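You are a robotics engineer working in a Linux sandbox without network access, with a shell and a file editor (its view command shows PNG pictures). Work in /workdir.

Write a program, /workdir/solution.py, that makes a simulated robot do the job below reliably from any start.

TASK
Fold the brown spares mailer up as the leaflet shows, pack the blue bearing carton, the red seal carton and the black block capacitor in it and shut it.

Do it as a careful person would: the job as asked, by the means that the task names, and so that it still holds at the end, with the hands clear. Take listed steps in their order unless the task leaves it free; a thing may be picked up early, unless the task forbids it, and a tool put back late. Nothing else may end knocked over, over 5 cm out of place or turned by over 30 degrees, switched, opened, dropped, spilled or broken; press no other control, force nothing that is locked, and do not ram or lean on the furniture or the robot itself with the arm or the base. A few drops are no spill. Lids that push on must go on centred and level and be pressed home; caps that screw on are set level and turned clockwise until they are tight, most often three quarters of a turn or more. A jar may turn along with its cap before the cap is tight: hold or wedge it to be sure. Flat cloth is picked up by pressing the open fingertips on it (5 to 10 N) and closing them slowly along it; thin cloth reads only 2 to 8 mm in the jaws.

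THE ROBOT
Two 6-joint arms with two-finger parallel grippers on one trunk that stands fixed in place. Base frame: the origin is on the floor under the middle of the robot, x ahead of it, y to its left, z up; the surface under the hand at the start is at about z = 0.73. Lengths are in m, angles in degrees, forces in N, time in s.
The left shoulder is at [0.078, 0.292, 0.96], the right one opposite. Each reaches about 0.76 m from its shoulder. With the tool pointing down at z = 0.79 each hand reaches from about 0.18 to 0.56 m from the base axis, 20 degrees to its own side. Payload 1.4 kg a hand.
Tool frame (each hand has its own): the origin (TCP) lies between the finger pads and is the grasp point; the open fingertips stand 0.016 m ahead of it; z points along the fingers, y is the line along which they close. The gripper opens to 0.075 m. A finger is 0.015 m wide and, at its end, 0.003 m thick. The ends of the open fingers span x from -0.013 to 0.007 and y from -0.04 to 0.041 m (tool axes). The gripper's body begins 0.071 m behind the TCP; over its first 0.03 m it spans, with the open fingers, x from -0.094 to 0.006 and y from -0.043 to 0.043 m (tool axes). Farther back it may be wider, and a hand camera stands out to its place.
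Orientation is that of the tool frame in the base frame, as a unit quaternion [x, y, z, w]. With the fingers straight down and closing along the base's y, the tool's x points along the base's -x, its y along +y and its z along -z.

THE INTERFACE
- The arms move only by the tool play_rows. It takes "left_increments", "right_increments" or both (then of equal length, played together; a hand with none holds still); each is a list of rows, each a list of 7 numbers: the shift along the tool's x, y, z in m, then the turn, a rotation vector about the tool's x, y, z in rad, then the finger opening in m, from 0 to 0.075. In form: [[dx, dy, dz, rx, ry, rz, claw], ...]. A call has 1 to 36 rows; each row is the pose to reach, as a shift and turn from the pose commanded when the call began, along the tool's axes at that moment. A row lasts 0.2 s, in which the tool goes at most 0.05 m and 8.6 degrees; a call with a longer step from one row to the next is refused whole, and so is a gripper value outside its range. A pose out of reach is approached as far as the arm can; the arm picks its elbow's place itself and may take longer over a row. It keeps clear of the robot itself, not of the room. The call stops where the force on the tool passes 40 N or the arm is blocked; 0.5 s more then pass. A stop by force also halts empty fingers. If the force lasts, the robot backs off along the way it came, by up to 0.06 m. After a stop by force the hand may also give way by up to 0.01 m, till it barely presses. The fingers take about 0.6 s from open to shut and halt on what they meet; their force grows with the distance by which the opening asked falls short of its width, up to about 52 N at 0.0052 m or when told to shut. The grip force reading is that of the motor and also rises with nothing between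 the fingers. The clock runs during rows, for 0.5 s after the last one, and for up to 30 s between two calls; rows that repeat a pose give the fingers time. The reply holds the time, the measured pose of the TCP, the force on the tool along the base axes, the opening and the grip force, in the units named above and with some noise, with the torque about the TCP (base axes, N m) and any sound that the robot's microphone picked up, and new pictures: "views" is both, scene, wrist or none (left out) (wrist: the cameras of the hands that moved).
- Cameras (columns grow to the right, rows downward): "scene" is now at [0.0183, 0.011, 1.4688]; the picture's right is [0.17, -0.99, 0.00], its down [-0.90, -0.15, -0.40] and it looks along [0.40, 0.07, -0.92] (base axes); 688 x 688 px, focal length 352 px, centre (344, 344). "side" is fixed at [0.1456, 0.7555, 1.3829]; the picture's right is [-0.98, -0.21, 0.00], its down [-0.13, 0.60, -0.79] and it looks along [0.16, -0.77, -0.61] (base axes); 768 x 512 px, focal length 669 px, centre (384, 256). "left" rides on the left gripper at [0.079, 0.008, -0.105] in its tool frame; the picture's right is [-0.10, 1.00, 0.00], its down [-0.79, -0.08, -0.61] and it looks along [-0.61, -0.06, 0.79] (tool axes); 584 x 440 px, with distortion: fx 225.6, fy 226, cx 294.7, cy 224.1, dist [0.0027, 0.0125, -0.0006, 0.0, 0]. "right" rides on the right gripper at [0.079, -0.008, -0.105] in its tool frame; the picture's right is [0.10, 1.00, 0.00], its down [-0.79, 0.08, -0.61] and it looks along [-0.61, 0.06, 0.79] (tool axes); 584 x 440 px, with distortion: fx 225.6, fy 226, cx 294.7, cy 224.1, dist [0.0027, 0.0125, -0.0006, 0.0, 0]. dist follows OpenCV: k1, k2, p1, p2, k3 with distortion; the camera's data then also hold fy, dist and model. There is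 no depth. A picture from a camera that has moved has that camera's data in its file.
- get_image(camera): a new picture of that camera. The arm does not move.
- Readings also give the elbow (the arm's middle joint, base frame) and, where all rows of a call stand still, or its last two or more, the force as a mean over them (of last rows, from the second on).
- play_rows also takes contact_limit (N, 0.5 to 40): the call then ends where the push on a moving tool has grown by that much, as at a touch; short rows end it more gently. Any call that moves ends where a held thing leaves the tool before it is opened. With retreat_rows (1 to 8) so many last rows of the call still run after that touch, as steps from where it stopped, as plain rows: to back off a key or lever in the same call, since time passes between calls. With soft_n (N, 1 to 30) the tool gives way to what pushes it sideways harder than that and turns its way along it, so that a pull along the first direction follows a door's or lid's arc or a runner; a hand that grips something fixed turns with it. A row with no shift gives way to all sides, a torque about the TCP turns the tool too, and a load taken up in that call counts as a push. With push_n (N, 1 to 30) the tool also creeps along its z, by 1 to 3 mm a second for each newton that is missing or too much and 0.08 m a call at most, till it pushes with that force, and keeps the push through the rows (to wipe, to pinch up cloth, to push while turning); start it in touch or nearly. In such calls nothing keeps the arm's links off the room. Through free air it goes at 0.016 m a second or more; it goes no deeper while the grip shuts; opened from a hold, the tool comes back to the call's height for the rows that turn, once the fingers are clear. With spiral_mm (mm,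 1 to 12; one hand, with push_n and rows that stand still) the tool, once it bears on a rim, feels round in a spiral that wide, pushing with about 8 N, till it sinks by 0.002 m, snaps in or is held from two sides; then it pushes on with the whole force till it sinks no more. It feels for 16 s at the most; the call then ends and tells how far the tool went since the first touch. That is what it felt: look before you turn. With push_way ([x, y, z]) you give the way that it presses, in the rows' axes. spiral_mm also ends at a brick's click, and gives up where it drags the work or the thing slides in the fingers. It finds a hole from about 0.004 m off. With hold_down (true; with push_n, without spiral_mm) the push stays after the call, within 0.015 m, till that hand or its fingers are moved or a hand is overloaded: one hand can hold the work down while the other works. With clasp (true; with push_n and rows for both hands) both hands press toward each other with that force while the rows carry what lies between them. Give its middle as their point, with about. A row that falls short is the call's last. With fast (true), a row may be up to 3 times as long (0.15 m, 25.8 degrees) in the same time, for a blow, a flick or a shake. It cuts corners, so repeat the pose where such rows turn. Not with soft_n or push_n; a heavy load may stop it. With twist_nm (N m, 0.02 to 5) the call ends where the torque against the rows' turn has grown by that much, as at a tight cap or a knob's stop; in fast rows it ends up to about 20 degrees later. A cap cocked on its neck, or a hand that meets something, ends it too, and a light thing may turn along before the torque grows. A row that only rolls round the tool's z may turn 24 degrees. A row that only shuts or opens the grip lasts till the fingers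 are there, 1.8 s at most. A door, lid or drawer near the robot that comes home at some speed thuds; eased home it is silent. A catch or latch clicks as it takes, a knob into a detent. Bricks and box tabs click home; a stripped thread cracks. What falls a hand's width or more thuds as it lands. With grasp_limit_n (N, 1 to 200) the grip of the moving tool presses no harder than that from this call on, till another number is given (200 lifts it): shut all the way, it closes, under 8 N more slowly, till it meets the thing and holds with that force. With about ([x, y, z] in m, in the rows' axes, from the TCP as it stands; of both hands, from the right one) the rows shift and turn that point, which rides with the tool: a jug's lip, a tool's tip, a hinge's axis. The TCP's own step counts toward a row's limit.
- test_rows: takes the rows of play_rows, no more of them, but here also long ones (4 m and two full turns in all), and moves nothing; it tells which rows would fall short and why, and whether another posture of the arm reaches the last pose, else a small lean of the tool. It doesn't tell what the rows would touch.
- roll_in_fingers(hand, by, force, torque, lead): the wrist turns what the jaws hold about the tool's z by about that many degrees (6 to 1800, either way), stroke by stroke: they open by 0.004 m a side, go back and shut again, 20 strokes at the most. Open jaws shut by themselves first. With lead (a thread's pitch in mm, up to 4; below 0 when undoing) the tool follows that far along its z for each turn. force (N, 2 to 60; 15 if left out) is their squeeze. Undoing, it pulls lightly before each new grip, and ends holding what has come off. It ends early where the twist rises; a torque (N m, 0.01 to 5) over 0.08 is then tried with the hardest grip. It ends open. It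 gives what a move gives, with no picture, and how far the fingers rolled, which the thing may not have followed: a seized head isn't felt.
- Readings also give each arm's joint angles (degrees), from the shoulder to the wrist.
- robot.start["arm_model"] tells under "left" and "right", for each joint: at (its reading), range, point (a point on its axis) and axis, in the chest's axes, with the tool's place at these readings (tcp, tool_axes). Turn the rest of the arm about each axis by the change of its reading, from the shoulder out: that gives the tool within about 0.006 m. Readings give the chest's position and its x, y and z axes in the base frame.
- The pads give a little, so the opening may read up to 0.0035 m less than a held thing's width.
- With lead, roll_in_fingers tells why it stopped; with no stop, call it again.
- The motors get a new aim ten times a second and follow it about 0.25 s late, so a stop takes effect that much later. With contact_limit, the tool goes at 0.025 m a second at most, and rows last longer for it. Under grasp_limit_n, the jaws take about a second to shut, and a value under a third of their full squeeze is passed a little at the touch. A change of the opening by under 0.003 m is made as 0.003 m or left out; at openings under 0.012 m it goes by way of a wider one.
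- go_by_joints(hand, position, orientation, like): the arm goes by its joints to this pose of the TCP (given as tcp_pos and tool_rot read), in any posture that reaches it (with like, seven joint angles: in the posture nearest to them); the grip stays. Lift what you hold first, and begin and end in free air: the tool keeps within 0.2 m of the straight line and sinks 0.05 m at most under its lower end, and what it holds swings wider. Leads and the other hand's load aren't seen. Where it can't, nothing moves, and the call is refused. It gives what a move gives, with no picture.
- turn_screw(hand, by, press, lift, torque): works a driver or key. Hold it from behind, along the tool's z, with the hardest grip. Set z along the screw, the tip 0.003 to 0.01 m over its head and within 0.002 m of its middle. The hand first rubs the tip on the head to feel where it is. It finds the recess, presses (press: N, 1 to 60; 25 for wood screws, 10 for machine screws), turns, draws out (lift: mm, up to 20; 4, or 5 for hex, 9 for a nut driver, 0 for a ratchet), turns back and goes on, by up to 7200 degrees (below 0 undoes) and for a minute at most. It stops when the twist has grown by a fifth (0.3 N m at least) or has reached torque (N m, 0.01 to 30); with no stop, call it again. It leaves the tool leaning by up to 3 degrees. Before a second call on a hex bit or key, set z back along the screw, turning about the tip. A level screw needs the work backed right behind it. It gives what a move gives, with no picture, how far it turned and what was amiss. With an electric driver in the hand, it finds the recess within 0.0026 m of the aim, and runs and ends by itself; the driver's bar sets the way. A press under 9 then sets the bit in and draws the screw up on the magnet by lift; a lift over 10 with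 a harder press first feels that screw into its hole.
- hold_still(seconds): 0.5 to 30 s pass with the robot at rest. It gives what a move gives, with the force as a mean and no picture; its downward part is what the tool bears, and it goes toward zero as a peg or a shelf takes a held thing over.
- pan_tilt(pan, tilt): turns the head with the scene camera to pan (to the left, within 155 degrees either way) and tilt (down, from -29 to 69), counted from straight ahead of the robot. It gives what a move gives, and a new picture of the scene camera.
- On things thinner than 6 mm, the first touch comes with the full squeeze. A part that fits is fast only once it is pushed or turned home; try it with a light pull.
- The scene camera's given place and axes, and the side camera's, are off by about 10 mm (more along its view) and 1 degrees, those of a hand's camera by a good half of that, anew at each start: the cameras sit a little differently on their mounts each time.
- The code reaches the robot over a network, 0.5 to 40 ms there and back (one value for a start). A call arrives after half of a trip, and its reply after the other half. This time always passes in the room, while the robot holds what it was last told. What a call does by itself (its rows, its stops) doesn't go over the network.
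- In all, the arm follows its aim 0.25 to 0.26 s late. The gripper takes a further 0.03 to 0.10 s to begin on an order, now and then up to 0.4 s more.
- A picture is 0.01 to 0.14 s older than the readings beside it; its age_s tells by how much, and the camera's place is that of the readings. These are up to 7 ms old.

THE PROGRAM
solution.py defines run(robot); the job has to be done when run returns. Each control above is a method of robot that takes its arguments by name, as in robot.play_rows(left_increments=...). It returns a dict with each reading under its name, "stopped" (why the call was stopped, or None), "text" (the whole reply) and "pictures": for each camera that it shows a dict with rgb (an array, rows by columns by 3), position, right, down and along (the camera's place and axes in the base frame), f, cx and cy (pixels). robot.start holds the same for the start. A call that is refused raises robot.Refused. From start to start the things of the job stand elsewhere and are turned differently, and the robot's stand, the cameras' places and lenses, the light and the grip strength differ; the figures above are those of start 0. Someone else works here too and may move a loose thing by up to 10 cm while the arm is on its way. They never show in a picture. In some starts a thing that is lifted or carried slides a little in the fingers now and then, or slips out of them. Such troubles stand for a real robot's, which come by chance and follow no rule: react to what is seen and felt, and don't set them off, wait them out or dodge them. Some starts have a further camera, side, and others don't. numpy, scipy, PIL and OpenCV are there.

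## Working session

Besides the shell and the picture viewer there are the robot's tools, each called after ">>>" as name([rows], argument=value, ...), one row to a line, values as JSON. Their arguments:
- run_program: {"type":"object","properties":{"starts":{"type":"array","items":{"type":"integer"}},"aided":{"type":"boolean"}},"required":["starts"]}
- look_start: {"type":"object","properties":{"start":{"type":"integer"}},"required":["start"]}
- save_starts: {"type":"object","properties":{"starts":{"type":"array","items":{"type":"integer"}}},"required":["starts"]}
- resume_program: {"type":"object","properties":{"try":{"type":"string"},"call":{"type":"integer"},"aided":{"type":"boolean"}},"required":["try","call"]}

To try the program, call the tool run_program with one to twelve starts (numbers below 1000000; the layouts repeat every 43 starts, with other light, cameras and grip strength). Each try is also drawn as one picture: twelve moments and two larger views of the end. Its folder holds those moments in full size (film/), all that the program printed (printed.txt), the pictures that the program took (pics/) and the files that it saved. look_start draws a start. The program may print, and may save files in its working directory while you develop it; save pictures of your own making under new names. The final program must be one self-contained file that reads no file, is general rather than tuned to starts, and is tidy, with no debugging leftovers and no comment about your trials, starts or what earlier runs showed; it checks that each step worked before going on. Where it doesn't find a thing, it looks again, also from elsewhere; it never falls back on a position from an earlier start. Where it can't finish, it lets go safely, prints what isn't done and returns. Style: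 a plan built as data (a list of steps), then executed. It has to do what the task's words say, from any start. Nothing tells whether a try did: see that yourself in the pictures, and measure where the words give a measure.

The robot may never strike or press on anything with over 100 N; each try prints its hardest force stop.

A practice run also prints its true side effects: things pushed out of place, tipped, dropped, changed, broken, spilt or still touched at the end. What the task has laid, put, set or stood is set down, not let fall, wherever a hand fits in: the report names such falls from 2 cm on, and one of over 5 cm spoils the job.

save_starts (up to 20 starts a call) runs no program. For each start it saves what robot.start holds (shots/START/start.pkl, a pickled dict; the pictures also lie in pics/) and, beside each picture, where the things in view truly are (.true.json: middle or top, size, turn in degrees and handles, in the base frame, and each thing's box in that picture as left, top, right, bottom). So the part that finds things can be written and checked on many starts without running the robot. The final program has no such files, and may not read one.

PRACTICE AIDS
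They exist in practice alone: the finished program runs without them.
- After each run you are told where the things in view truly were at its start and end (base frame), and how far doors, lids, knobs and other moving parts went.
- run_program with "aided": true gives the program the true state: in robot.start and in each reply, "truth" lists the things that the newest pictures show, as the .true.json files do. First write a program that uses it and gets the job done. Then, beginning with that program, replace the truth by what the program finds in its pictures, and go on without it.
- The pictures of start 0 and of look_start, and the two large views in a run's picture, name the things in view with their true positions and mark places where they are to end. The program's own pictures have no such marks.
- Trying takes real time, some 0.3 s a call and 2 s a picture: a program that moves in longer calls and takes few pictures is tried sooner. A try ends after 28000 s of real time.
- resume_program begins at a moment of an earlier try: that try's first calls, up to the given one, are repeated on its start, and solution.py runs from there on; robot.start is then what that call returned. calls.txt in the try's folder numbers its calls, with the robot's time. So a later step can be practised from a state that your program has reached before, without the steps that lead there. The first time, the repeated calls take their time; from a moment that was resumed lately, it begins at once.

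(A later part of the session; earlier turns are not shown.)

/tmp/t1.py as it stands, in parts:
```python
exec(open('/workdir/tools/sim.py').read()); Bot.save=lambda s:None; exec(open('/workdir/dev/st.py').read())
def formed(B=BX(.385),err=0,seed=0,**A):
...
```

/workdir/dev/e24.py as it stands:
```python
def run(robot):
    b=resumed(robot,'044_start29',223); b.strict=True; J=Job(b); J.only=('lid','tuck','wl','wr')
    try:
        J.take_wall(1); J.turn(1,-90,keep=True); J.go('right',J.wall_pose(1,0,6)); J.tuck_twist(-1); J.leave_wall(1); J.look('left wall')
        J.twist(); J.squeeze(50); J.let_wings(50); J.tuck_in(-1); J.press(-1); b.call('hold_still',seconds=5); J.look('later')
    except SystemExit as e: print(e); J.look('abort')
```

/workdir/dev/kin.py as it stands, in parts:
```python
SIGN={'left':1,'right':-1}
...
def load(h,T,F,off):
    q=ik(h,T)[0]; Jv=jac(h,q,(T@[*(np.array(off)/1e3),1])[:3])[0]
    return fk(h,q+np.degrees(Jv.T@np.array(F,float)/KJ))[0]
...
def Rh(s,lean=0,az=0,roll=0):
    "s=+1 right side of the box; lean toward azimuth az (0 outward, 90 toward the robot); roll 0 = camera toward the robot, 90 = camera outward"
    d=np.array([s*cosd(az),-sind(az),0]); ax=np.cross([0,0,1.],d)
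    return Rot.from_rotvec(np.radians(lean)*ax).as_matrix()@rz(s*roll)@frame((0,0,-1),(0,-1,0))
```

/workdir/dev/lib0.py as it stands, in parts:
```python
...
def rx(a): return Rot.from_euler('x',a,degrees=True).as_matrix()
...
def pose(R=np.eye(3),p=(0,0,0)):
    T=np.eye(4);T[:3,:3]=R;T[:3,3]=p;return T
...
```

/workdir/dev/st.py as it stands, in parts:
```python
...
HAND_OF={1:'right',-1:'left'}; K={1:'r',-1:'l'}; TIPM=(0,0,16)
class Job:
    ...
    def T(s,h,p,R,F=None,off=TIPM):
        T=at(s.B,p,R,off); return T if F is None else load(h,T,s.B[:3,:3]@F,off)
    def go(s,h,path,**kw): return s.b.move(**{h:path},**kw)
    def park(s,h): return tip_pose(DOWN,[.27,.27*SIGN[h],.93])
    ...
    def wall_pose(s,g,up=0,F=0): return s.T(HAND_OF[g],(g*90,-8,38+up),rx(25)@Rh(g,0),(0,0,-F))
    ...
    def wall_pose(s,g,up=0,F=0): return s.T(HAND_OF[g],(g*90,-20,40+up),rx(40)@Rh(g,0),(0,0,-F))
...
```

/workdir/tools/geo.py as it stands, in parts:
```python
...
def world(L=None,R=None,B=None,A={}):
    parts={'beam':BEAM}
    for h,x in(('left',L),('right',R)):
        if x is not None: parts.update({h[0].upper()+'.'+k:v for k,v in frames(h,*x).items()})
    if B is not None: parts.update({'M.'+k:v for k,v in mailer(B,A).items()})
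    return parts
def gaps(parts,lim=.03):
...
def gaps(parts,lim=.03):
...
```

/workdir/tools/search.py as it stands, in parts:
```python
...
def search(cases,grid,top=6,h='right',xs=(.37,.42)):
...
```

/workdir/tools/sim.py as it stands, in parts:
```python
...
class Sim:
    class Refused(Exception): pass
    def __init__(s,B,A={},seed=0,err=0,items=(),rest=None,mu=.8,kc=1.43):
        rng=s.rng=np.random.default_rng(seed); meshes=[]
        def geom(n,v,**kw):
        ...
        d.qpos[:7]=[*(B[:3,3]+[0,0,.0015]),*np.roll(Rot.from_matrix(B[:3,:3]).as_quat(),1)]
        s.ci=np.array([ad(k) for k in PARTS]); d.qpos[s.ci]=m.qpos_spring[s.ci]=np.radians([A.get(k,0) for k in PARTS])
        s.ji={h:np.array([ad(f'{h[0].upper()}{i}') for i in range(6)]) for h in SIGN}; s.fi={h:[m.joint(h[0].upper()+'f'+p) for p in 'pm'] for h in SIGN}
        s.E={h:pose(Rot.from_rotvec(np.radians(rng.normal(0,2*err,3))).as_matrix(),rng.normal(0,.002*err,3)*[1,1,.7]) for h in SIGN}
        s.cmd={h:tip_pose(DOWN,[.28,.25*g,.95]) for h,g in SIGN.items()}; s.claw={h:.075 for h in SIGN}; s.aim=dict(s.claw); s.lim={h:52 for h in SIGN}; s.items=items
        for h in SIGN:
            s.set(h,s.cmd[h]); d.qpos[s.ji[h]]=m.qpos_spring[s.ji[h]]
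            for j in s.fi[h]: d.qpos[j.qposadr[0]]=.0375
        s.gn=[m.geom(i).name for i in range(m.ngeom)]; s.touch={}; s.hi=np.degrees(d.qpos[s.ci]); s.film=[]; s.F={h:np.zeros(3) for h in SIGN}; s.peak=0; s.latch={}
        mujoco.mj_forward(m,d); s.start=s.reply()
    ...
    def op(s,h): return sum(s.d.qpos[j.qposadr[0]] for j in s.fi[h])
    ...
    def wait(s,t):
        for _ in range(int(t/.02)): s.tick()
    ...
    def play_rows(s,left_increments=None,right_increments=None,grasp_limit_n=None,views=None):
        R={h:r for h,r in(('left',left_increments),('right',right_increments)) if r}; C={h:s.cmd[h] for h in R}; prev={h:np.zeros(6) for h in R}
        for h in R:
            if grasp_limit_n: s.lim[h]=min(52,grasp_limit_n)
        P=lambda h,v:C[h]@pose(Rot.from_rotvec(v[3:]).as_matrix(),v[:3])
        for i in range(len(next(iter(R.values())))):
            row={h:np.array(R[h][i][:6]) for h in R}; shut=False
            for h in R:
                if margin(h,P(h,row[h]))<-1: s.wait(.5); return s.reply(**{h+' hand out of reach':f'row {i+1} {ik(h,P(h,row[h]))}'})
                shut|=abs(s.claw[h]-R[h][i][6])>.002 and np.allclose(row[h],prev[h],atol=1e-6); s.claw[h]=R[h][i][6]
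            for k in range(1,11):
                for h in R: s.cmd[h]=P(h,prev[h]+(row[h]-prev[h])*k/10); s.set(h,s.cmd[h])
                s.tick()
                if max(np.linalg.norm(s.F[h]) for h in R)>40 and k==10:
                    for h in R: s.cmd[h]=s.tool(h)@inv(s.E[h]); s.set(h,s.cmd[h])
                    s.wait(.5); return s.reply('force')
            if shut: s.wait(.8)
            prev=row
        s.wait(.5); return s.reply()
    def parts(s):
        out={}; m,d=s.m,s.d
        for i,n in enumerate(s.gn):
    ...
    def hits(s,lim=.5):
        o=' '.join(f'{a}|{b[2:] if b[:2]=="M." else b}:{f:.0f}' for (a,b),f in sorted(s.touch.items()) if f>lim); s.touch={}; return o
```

```bash
cd /workdir; cat > /tmp/c2.py <<'E'
exec(open('/workdir/tools/search.py').read())
import glob
seen=set()
def M(r,h): return pose(Rot.from_quat(r[h+'_tool_rot']).as_matrix(),r[h+'_tcp_pos'])
lo={'beam':[], 'arm':[]}
for f in sorted(glob.glob('runs/*/log.pkl')):
    try: log=pickle.load(open(f,'rb'))[0]
    except Exception: continue
    for i,(n,kw,r,c) in enumerate(log):
        if n!='play_rows': continue
        key=(r['t'],tuple(r['left_tcp_pos']),tuple(r['right_tcp_pos']))
        if key in seen: continue
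        seen.add(key)
        why=[(k[:5],v) for k,v in r.items() if 'out of reach' in k]
        g=gaps(world((M(r,'left'),r['left_opening']),(M(r,'right'),r['right_opening'])),.06)
        gb={k:v for k,v in g.items() if k[1]=='beam'}; ga={k:v for k,v in g.items() if k[1][:2]=='R.'}
        f1=lambda g:(round(min(g.values())*1e3),min(g,key=g.get)) if g else None
        if why and 'meet' in why[0][1]: print(f[5:8],i,why[0][0],why[0][1][-75:],f1(gb),f1(ga))
        elif not why:
            if gb: lo['beam'].append((*f1(gb),f[5:8],i))
            if ga: lo['arm'].append((*f1(ga),f[5:8],i))
for k in lo: print(k,sorted(lo[k])[:10])
E
python3 /tmp/c2.py
```

```text
007 2 right w 3: the arm would meet the robot's body; short by 0.004 m and 0.0 degrees) (-10, ('R.cam', 'beam')) None
007 3 right w 1: the arm would meet the robot's body; short by 0.005 m and 0.0 degrees) (-10, ('R.cam', 'beam')) None
011 28 right (row 1: the arm would meet the other arm; short by 0.004 m and 0.0 degrees) None (-7, ('L.fm3', 'R.plate'))
011 29 right (row 1: the arm would meet the other arm; short by 0.005 m and 1.0 degrees) None (-7, ('L.fm3', 'R.plate'))
011 30 right (row 1: the arm would meet the other arm; short by 0.005 m and 1.0 degrees) None (-7, ('L.fm3', 'R.plate'))
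011 34 right (row 1: the arm would meet the other arm; short by 0.004 m and 0.0 degrees) None (-15, ('L.fm3', 'R.plate'))
046 236 left   12: the arm would meet the robot's body; short by 0.014 m and 0.0 degrees) (3, ('L.fm1', 'beam')) (51, ('L.m5', 'R.plate'))
046 241 left  row 21: the arm would meet the other arm; short by 0.026 m and 5.0 degrees) None (-9, ('L.m5', 'R.plate'))
046 242 left  (row 1: the arm would meet the other arm; short by 0.012 m and 1.0 degrees) None (-9, ('L.m5', 'R.plate'))
046 245 left  (row 1: the arm would meet the other arm; short by 0.029 m and 2.0 degrees) None (-9, ('L.m5', 'R.plate'))
046 247 left   12: the arm would meet the robot's body; short by 0.016 m and 0.0 degrees) (-10, ('L.fm1', 'beam')) (49, ('L.m5', 'R.cam'))
046 263 right  23: the arm would meet the robot's body; short by 0.032 m and 3.0 degrees) (-1, ('R.fp1', 'beam')) None
046 264 right w 1: the arm would meet the robot's body; short by 0.012 m and 2.0 degrees) (-1, ('R.fp1', 'beam')) None
046 267 right w 1: the arm would meet the robot's body; short by 0.026 m and 5.0 degrees) (-2, ('R.fp1', 'beam')) None
046 269 right w 1: the arm would meet the robot's body; short by 0.017 m and 6.0 degrees) (-2, ('R.fp1', 'beam')) None
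046 273 right  11: the arm would meet the robot's body; short by 0.019 m and 4.0 degrees) (-33, ('R.cam', 'beam')) None
046 274 left  (row 12: the arm would meet the other arm; short by 0.02 m and 5.0 degrees) (-33, ('R.cam', 'beam')) (0, ('L.fm2', 'R.m5'))
046 277 left   (row 1: the arm would meet the other arm; short by 0.01 m and 3.0 degrees) (-33, ('R.cam', 'beam')) (1, ('L.fm2', 'R.m5'))
046 279 left  (row 1: the arm would meet the other arm; short by 0.022 m and 7.0 degrees) (-33, ('R.cam', 'beam')) (1, ('L.fm2', 'R.m5'))
046 284 right (row 5: the arm would meet the other arm; short by 0.019 m and 4.0 degrees) (17, ('R.fp0', 'beam')) (-9, ('L.plate', 'R.m5'))
046 286 right ow 2: the arm would meet the robot's body; short by 0.01 m and 1.0 degrees) (8, ('R.fp0', 'beam')) (35, ('L.plate', 'R.m5'))
046 290 right w 1: the arm would meet the robot's body; short by 0.028 m and 4.0 degrees) (11, ('R.fp0', 'beam')) (32, ('L.plate', 'R.m5'))
046 292 right w 1: the arm would meet the robot's body; short by 0.028 m and 5.0 degrees) (10, ('R.fp0', 'beam')) (23, ('L.plate', 'R.plate'))
046 294 right w 1: the arm would meet the robot's body; short by 0.029 m and 4.0 degrees) (8, ('R.fp0', 'beam')) (20, ('L.plate', 'R.plate'))
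046 296 right w 1: the arm would meet the robot's body; short by 0.027 m and 5.0 degrees) (8, ('R.fp0', 'beam')) (18, ('L.plate', 'R.plate'))
046 298 right ow 1: the arm would meet the robot's body; short by 0.01 m and 2.0 degrees) (7, ('R.fp0', 'beam')) (11, ('L.fm2', 'R.fp3'))
046 300 right w 1: the arm would meet the robot's body; short by 0.006 m and 2.0 degrees) (8, ('R.fp0', 'beam')) (16, ('L.plate', 'R.plate'))
046 302 right w 1: the arm would meet the robot's body; short by 0.012 m and 4.0 degrees) (10, ('R.fp0', 'beam')) (20, ('L.plate', 'R.plate'))
046 304 right w 1: the arm would meet the robot's body; short by 0.012 m and 5.0 degrees) (10, ('R.fp0', 'beam')) (24, ('L.plate', 'R.plate'))
046 305 right w 1: the arm would meet the robot's body; short by 0.008 m and 2.0 degrees) (7, ('R.fp0', 'beam')) (30, ('L.fm3', 'R.plate'))
046 307 right w 1: the arm would meet the robot's body; short by 0.029 m and 3.0 degrees) (8, ('R.fp0', 'beam')) (16, ('L.fm3', 'R.plate'))
046 309 left   (row 8: the arm would meet the other arm; short by 0.01 m and 2.0 degrees) (3, ('R.fp0', 'beam')) (2, ('L.plate', 'R.plate'))
046 319 left   (row 3: the arm would meet the other arm; short by 0.02 m and 6.0 degrees) (15, ('R.fp0', 'beam')) (-3, ('L.fm3', 'R.plate'))
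046 320 left  (row 6: the arm would meet the other arm; short by 0.003 m and 1.0 degrees) (15, ('R.fp0', 'beam')) (-4, ('L.fm3', 'R.plate'))
046 322 left  (row 2: the arm would meet the other arm; short by 0.017 m and 3.0 degrees) (15, ('R.fp0', 'beam')) (-4, ('L.fm3', 'R.plate'))
047 224 right w 9: the arm would meet the robot's body; short by 0.013 m and 0.0 degrees) (-24, ('R.cam', 'beam')) None
beam [(-33, ('R.cam', 'beam'), '046', 275), (-33, ('R.cam', 'beam'), '046', 280), (-33, ('R.cam', 'beam'), '046', 281), (-33, ('R.cam', 'beam'), '046', 283), (-10, ('R.cam', 'beam'), '007', 4), (-10, ('R.cam', 'beam'), '007', 5), (-10, ('R.cam', 'beam'), '007', 6), (-9, ('R.cam', 'beam'), '007', 1), (-7, ('R.cam', 'beam'), '007', 7), (-6, ('R.cam', 'beam'), '007', 8)]
arm [(-15, ('L.fm3', 'R.plate'), '011', 33), (-12, ('L.plate', 'R.plate'), '013', 13), (-11, ('L.fm3', 'R.plate'), '011', 32), (-11, ('L.plate', 'R.plate'), '013', 15), (-11, ('L.plate', 'R.plate'), '013', 16), (-10, ('L.fm3', 'R.fm3'), '013', 17), (-10, ('L.plate', 'R.fm3'), '013', 5), (-10, ('L.plate', 'R.plate'), '013', 14), (-9, ('L.fm3', 'R.plate'), '011', 11), (-9, ('L.fm3', 'R.plate'), '011', 22)]
```

```bash
cd /workdir; cat >> dev/st.py <<'E'
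    def take_wall(s,g):
        h=HAND_OF[g]; s.go(h,[(s.T(h,(g*140,-20,125),rx(40)@Rh(g,0)),.036),s.wall_pose(g,45),s.wall_pose(g)]); s.go(h,(None,0.),grasp_limit_n=200)
    def leave_wall(s,g):
        h=HAND_OF[g]; s.go(h,(None,.03)); s.go(h,[s.wall_pose(g,45),s.T(h,(g*140,-20,125),rx(40)@Rh(g,0)),s.park(h)])
E
python3 - <<'E'
s=open('/workdir/tools/sim.py').read()
s=s.replace("""            if shut: s.wait(.8)
""","""            if shut: s.wait(.8)
            if s.guard:
                for k,x in gaps(world(*[(s.cmd[h],s.op(h)) for h in SIGN]),.008).items():
                    if k[1]=='beam' or (k[1][:2]=='R.' and x<.002): s.near[k]=min(s.near.get(k,9),x)
""").replace("    class Refused(Exception): pass\n","    class Refused(Exception): pass\n    guard=True\n").replace("s.latch={}","s.latch={}; s.near={}").replace("s.touch={}; return o","o+=''.join(f' NEAR {a}|{b}:{x*1e3:.0f}' for (a,b),x in s.near.items()); s.near={}; s.touch={}; return o")
open('/workdir/tools/sim.py','w').write(s)
E
cat /tmp/t1.py /tmp/t3.py; cp /tmp/t1.py tools/formed.py
```

```text
exec(open('/workdir/tools/sim.py').read()); Bot.save=lambda s:None; exec(open('/workdir/dev/st.py').read())
def formed(B=BX(.385),err=0,seed=0,**A):
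    A0=dict(f=90,b=90,efl=90,efr=90,ebl=90,ebr=90,ol=90,tl=86,il=94,tr=86,ir=94); A0['or']=90
    its=[(n,(B@[x,0,0,1])[:2],0,z) for n,x,z in(('blue',-.049,(.044,.044,.017)),('red',0,(.038,.038,.02)),('cap',.047,(.032,.048,.019)))]
    S=Sim(B,{**A0,**A},err=err,seed=seed,items=its)
    for k in A0: j=S.m.joint(k); S.m.jnt_stiffness[j.id]=30; S.m.dof_damping[j.dofadr[0]]=.2; S.m.dof_armature[j.dofadr[0]]=.002
    for n,*_ in its: S.d.qpos[S.m.jnt_qposadr[S.m.body(n).jntadr[0]]+2]+=.0032
    S.wait(.3); S.start=S.reply(); return S
if __name__=='__main__':
    S=formed(); J=Job(Bot(S)); J.twist(); J.squeeze(); S.sheet()
exec(open('/tmp/t1.py').read().split('if __name__')[0])
S=formed(); J=Job(Bot(S)); J.take_wall(1); J.go('right',J.wall_pose(1,0,8)); J.tuck_twist(-1); J.leave_wall(1); J.look(); J.twist(); J.squeeze(50); J.let_wings(50); J.tuck_in(-1); J.press(-1); S.sheet(last=12,eye=(.5,-.2,.25))
```

```bash
cd /workdir; sed -i 's#/tmp/t1.py#/workdir/tools/formed.py#' /tmp/t3.py; mkdir -p /tmp/vv; rm -f /tmp/v.png; ls -d /tmp/v; time python3 /tmp/t3.py 2>&1 | sed 's/ef.=[0-9]* //g;s/eb.=[0-9]* //g;s/[oti][lr]=[0-9]* //g' | cut -c1-330
```

```text
/tmp/v
7 tuck held f=90 b=90 | 0.386 0.0 0.732 -90 1 | l[-37  51 195][ 1 -1  1] r[ 90 -21  40][0 0 9] L.fm0|tuck:43 L.fm1|tuck:45 L.fp0|tuck:39 L.fp1|tuck:42 R.fm0|or:39 R.fm1|or:30 R.fp0|ir:31 R.fp1|f:5 R.fp1|ir:36
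9 tuck twisted f=90 b=90 lid=-17 tuck=90 | 0.389 -0.001 0.731 -91 0 | l[-41  52 168][ 1 -1  3] r[ 90 -21  40][-1  2  5] L.fm0|tuck:38 L.fm1|tuck:39 L.fp0|tuck:35 L.fp1|tuck:39 R.fm0|or:44 R.fm1|or:31 R.fp0|ir:32 R.fp1|f:6 R.fp1|ir:36
13 tuck rest f=90 b=90 tuck=47 | 0.385 0.001 0.731 -90 0 | l[-269 -115  200][ 0  0 -1] r[ 90 -21  39][-1  0  8] L.fm0|tuck:33 L.fm1|tuck:30 L.fp0|tuck:34 L.fp1|tuck:35 R.fm0|or:45 R.fm1|or:30 R.fp0|ir:34 R.fp1|f:6 R.fp1|ir:37
18 at wings f=90 b=90 tuck=47 | 0.382 0.002 0.731 -91 0 | l[-110   51  121][ 0 -1  0] r[114  48 121][ 1 -1  0] R.fm0|or:33 R.fm1|or:23 R.fp0|ir:23 R.fp1|f:6 R.fp1|ir:25
20 wings held f=90 b=90 tuck=48 | 0.379 0.003 0.732 -92 1 | l[-113   53  119][-4 -1  3] r[115  53 122][ 2 -1  2] L.fm0|wl:57 L.fm1|wl:69 L.fp0|wl:65 L.fp1|wl:62 R.fm0|wr:135 R.fm1|wr:61 R.fp0|wr:133 R.fp1|wr:30
22 twisted f=90 b=90 lid=5 tuck=47 wl=78 wr=81 | 0.382 0.002 0.731 -91 0 | l[-89  15 116][1 0 1] r[ 88  14 118][-3  0  1] L.fm0|wl:60 L.fm1|wl:47 L.fp0|wl:50 L.fp1|wl:59 R.fm0|wr:115 R.fm1|wr:13 R.fp0|wr:119 R.fp1|wr:14
26 wings rest f=90 b=90 tuck=47 wl=40 wr=41 | 0.388 0.004 0.731 -89 0 | l[-136   -8  153][ 0  0 -1] r[139 -17 153][1 1 0] L.fm0|wl:47 L.fm1|wl:38 L.fp0|wl:53 L.fp1|wl:39 R.fm0|wr:94 R.fm1|wr:13 R.fp0|wr:98 R.fp1|wr:8
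28 behind wings f=90 b=90 tuck=47 wl=40 wr=41 | 0.39 0.006 0.731 -88 0 | l[-115   60  117][-1  0  0] r[121  56 117][ 1  0 -1] 
30 pushed f=90 b=90 lid=5 tuck=47 wl=149 wr=138 | 0.393 0.009 0.733 -89 2 | l[-56  44 105][-6 -1  1] r[ 65  44 106][ 7 -1  1] L.fm0|wl:6 L.fp0|lid:7 L.fp1|lid:2 R.fm0|lid:9 R.fm1|lid:1 R.fp0|wr:6
0.0025 0.0024
32 squeezed f=90 b=90 lid=4 tuck=47 wl=180 wr=180 | 0.388 0.01 0.731 -89 0 | l[-53  49 105][-5  0 -1] r[ 65  49 107][4 1 0] L.fm0|lid:20 L.fm0|wl:18 L.fm1|lid:18 L.fm1|wl:16 L.fp0|lid:21 L.fp0|wl:16 L.fp1|lid:19 L.fp1|wl:19 R.fm0|lid:19 R.fm0|wr:12 R.fm1|lid:17 R.fm1|wr:10 R.fp0|lid:25 R.fp0|wr:13 R.fp1|lid:22 R.fp1|wr:14
34 lid forward f=90 b=90 lid=52 tuck=48 wl=180 wr=180 | 0.381 0.006 0.732 -90 1 | l[-53  21  90][-1  1  7] r[65 21 91][ 5 -2  4] L.fm0|lid:21 L.fm0|wl:17 L.fm1|lid:25 L.fm1|wl:16 L.fp0|lid:25 L.fp0|wl:15 L.fp1|lid:23 L.fp1|wl:16 R.fm0|lid:30 R.fm0|wr:11 R.fm1|lid:20 R.fm1|wr:12 R.fp0|lid:28 R.fp0|wr:11 R.fp1|lid:22 R.fp1|wr:10
37 wings free f=90 b=90 lid=25 tuck=48 wl=94 wr=94 | 0.393 0.02 0.731 -80 0 | l[-267  -78  200][0 1 0] r[ 264 -171  200][-1  0  0] L.fm0|wl:6 L.fm1|wl:1 L.fp0|lid:4 L.fp0|wl:1 L.fp1|lid:4 L.fp1|wl:2 R.fm0|lid:6 R.fm0|wr:2 R.fm1|lid:1 R.fm1|wr:1 R.fp0|wr:9
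39 over tuck f=90 b=90 lid=25 tuck=48 wl=94 wr=94 | 0.395 0.024 0.731 -79 0 | l[  3 -20 180][1 0 0] r[136  71 110][0 0 0] 
41 lid low f=90 b=90 lid=52 tuck=59 wl=94 wr=94 | 0.395 0.026 0.731 -80 0 | l[  4 -63 118][-1  0  1] r[136  72 110][1 0 0] L.fm0|tuck:1 L.fp0|tuck:2
43 stop f=90 b=90 lid=52 tuck=59 wl=94 wr=94 | 0.395 0.029 0.731 -81 0 | l[  8 -64 117][0 0 0] r[11 58 50][0 1 0] L.fp0|tuck:2 R.fp0|b:4
45 tuck pushed f=90 b=90 lid=41 tuck=130 wl=94 wr=94 | 0.396 0.032 0.731 -83 0 | l[  9 -24 106][-3 -6  3] r[11 57 51][-1  6  3] L.fp0|tuck:7 R.fp0|b:8
47 tuck low f=90 b=90 lid=59 tuck=127 wl=94 wr=94 | 0.397 0.032 0.731 -84 0 | l[ 10 -35  79][-2 -5  3] r[10 57 52][0 4 1] L.fp0|tuck:7 R.fp0|b:8
49 tuck free f=90 b=90 lid=30 tuck=69 wl=94 wr=94 | 0.401 0.037 0.731 -82 0 | l[-21 -87 140][1 1 1] r[ 285 -172  200][1 0 0] L.fp0|tuck:6 R.fp0|b:8
52 pressed f=90 b=90 lid=30 tuck=77 wl=94 wr=94 | 0.441 0.053 0.731 -81 1 | l[ 14 -77  58][ 1 -1  1] r[ 292 -219  200][0 0 0] L.fm0|f:1 L.fp0|f:6 L.fp0|tuck:1 L.fp1|tuck:1 L.fp2|tuck:1 L.fp3|tuck:5 L.plate|tuck:7
54 shut f=90 b=90 lid=30 tuck=69 wl=94 wr=94 | 0.448 0.064 0.731 -82 0 | l[-228 -147  200][0 1 0] r[ 306 -223  200][ 0 -1  0] L.fp1|tuck:2 L.fp2|tuck:1 L.fp3|tuck:1 L.plate|tuck:1
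real	1m1.491s
user	1m0.801s
sys	0m0.152s
```

```bash
cd /workdir; cat dev/lib0.py dev/kin.py dev/st.py dev/e24.py > solution.py
```

```text
(no output)
```

>>> resume_program(try="044_start29", call=223, aided=true)

```text
start 29: the program ran to its end; ended at 491 s after 58 calls; force stops 0; side effects: none; picture: runs/048_start29/film.png
truly, at the start (base frame, m): brown spares mailer middle [0.42, -0.002, 0.731], turned -89.0 degrees; blue bearing carton middle [0.528, 0.243, 0.738], turned 72.0 degrees; brown spares mailer inside top [0.424, -0.002, 0.733], turned -89.0 degrees; red seal carton middle [0.53, 0.33, 0.74], turned -118.0 degrees; black block capacitor middle [0.648, -0.285, 0.739], turned 131.0 degrees; brown spares mailer right front ear middle [0.341, -0.116, 0.731], turned to -0.0 degrees (shut 90.0, open 0.0); brown spares mailer right wall top middle [0.424, -0.161, 0.731], turned to -0.0 degrees (shut 90.0, open 0.0); brown spares mailer right outer wall middle [0.423, -0.127, 0.731], turned to -0.0 degrees (shut 90.0, open 0.0); brown spares mailer right inner wall middle [0.425, -0.195, 0.731], turned to -0.0 degrees (shut 90.0, open 0.0); brown spares mailer right back ear middle [0.504, -0.112, 0.731], turned to 0.0 degrees (shut 90.0, open 0.0); brown spares mailer front wall middle [0.337, -0.004, 0.731], turned to 0.0 degrees (shut 90.0, open 0.0); brown spares mailer back wall middle [0.503, 0.001, 0.731], turned to -0.0 degrees (shut 90.0, open 0.0); brown spares mailer right lid wing middle [0.587, -0.102, 0.731], turned to 0.0 degrees (shut 90.0, open 0.0); large former block middle [0.42, 0.49, 0.736], turned -8.0 degrees; brown spares mailer left front ear middle [0.335, 0.109, 0.731], turned to -0.0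 degrees (shut 90.0, open 0.0); brown spares mailer lid middle [0.584, 0.003, 0.731], turned to -0.0 degrees (shut 90.0, open 0.0)
truly, at the end (base frame, m): brown spares mailer middle [0.327, -0.01, 0.731], turned -96.0 degrees; blue bearing carton middle [0.528, 0.243, 0.738], turned 72.0 degrees; brown spares mailer inside top [0.331, -0.01, 0.733], turned -96.0 degrees; red seal carton middle [0.53, 0.33, 0.74], turned -118.0 degrees; black block capacitor middle [0.648, -0.285, 0.739], turned 131.0 degrees; brown spares mailer right lid wing middle [0.347, -0.112, 0.842], turned to 41.0 degrees (shut 90.0, open 0.0); brown spares mailer left lid wing middle [0.368, 0.087, 0.842], turned to 37.0 degrees (shut 90.0, open 0.0); brown spares mailer right wall top middle [0.318, -0.1, 0.794], turned to 94.7 degrees (shut 90.0, open 0.0); brown spares mailer left wall top middle [0.336, 0.08, 0.794], turned to 93.6 degrees (shut 90.0, open 0.0); brown spares mailer right outer wall middle [0.318, -0.103, 0.763], turned to 89.6 degrees (shut 90.0, open 0.0); brown spares mailer right inner wall middle [0.319, -0.096, 0.763], turned to 84.6 degrees (shut 90.0, open 0.0); brown spares mailer left front ear middle [0.307, 0.083, 0.762], turned to 89.4 degrees (shut 90.0, open 0.0); brown spares mailer left outer wall middle [0.337, 0.083, 0.763], turned to 89.6 degrees (shut 90.0, open 0.0); brown spares mailer tuck flap middle [0.345, -0.012, 0.911], turned to 45.6 degrees (shut 90.0, open 0.0); brown spares mailer left inner wall middle [0.336, 0.076, 0.763], turned to 85.8 degrees (shut 90.0, open 0.0); brown spares mailer left back ear middle [0.364, 0.077, 0.761], turned to 89.5 degrees (shut 90.0, open 0.0)
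truly, parts that move: brown spares mailer right front ear turns from 90 (shut) to 0 (open) degrees: -0 at the start, -0 to 90 on the way, 89.4 at the end; brown spares mailer right wall top turns from 90 (shut) to 0 (open) degrees: -0 at the start, -0 to 94.8 on the way, 94.7 at the end; brown spares mailer right outer wall turns from 90 (shut) to 0 (open) degrees: -0 at the start, -0 to 90.4 on the way, 89.6 at the end; brown spares mailer right inner wall turns from 90 (shut) to 0 (open) degrees: -0 at the start, -0 to 101.7 on the way, 84.6 at the end; brown spares mailer right back ear turns from 90 (shut) to 0 (open) degrees: 0 at the start, 0 to 0 on the way, 0 at the end; brown spares mailer front wall turns from 90 (shut) to 0 (open) degrees: 0 at the start, 0 to 89.5 on the way, 89.5 at the end; brown spares mailer back wall turns from 90 (shut) to 0 (open) degrees: -0 at the start, -0 to 91.2 on the way, 90.9 at the end; brown spares mailer right lid wing turns from 90 (shut) to 0 (open) degrees: 0 at the start, 0 to 82.8 on the way, 41 at the end
232 tuck held  | 0.385 0.0 0.732 -91.0 0 | l[-41  51 191][1 0 0] r[ 86 -19  40][-2  0  4] 
234 tuck twisted lid=-8 tuck=86 | 0.387 -0.001 0.732 -92.0 0 | l[-40  54 165][-3 -3  2] r[ 86 -20  40][-1  2  4] 
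238 tuck rest tuck=42 | 0.386 -0.001 0.731 -92.0 0 | l[-268 -126  199][-1 -2  0] r[ 86 -19  40][-1  0  5] 
241 left wall tuck=42 | 0.383 -0.002 0.731 -93.0 0 | l[-267 -127  199][ 0 -1  0] r[ 272 -100  201][0 0 0] 
243 at wings tuck=42 | 0.383 -0.002 0.731 -93.0 0 | l[-111   49  120][0 0 0] r[113  48 122][0 0 0] 
245 wings held tuck=42 | 0.384 -0.004 0.732 -91.0 0 | l[-111   49  120][-1  0  4] r[112  46 122][0 1 1] 
247 twisted wl=76 wr=83 lid=3 tuck=42 | 0.383 -0.007 0.732 -89.0 0 | l[-89  22 116][-1  0  0] r[ 82  15 117][ 1 -1  2] 
251 wings rest wl=37 wr=41 lid=3 tuck=42 | 0.384 -0.011 0.731 -86.0 0 | l[-142   -1  151][1 1 0] r[132 -15 152][-1  2  0] 
253 behind wings wl=37 wr=41 tuck=42 | 0.384 -0.011 0.731 -86.0 0 | l[-118   58  117][0 1 0] r[119  58 117][ 1  1 -1] 
255 pushed wl=37 wr=41 tuck=40 | 0.353 -0.008 0.731 -82.0 0 | l[-45  79 108][0 0 0] r[ 66  71 109][-1  0 -1] 
0.0 0.0
257 squeezed wl=37 wr=41 tuck=40 | 0.353 -0.008 0.731 -82.0 0 | l[-47  79 106][ 0  0 -1] r[ 67  71 108][0 1 0] 
259 lid forward wl=68 wr=73 lid=19 tuck=40 | 0.321 0.001 0.732 -84.0 0 | l[-51  83  82][-1  0  4] r[70 71 84][2 0 1] 
262 wings free wl=37 wr=41 lid=19 tuck=40 | 0.309 0.001 0.732 -84.0 0 | l[-272  -11  199][ 0 -1  0] r[263 -68 201][ 0 -2 -1] 
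264 over tuck wl=37 wr=41 lid=6 tuck=40 | 0.309 0.001 0.732 -84.0 0 | l[  0  -6 187][-2 -1  1] r[130  74 111][0 0 0] 
266 lid low wl=37 wr=41 lid=6 tuck=40 | 0.309 0.001 0.732 -84.0 0 | l[ -3 -62 120][0 1 1] r[130  74 111][ 0  0 -1] 
268 stop wl=37 wr=41 lid=6 tuck=40 | 0.305 0.002 0.733 -86.0 7 | l[  0 -58 119][-1  1  0] r[ 2 64 50][0 0 0] 
270 tuck pushed wl=37 wr=41 lid=6 tuck=35 | 0.289 0.001 0.731 -96.0 1 | l[ -3   7 109][ 1 -1 -1] r[-3 58 48][2 0 0] 
272 tuck low wl=37 wr=41 lid=6 tuck=35 | 0.289 0.001 0.731 -96.0 1 | l[ 2  1 84][-1 -1  1] r[-3 57 48][ 1 -1 -1] 
274 tuck free wl=37 wr=41 lid=6 tuck=35 | 0.289 0.001 0.731 -96.0 0 | l[-26 -62 139][1 1 0] r[270   8 201][0 1 0] 
277 pressed wl=37 wr=41 lid=19 tuck=92 | 0.319 -0.008 0.731 -95.0 0 | l[ -3 -64  61][-2  0  2] r[263 -28 201][0 0 0] 
279 shut wl=37 wr=41 lid=19 tuck=46 | 0.327 -0.01 0.731 -96.0 0 | l[-272  -85  200][-1  1  0] r[263 -31 201][0 0 1] 
281 later wl=37 wr=41 lid=19 tuck=46 | 0.327 -0.01 0.731 -96.0 0 | l[-272  -85  200][0 0 0] r[263 -32 201][0 1 0]
```

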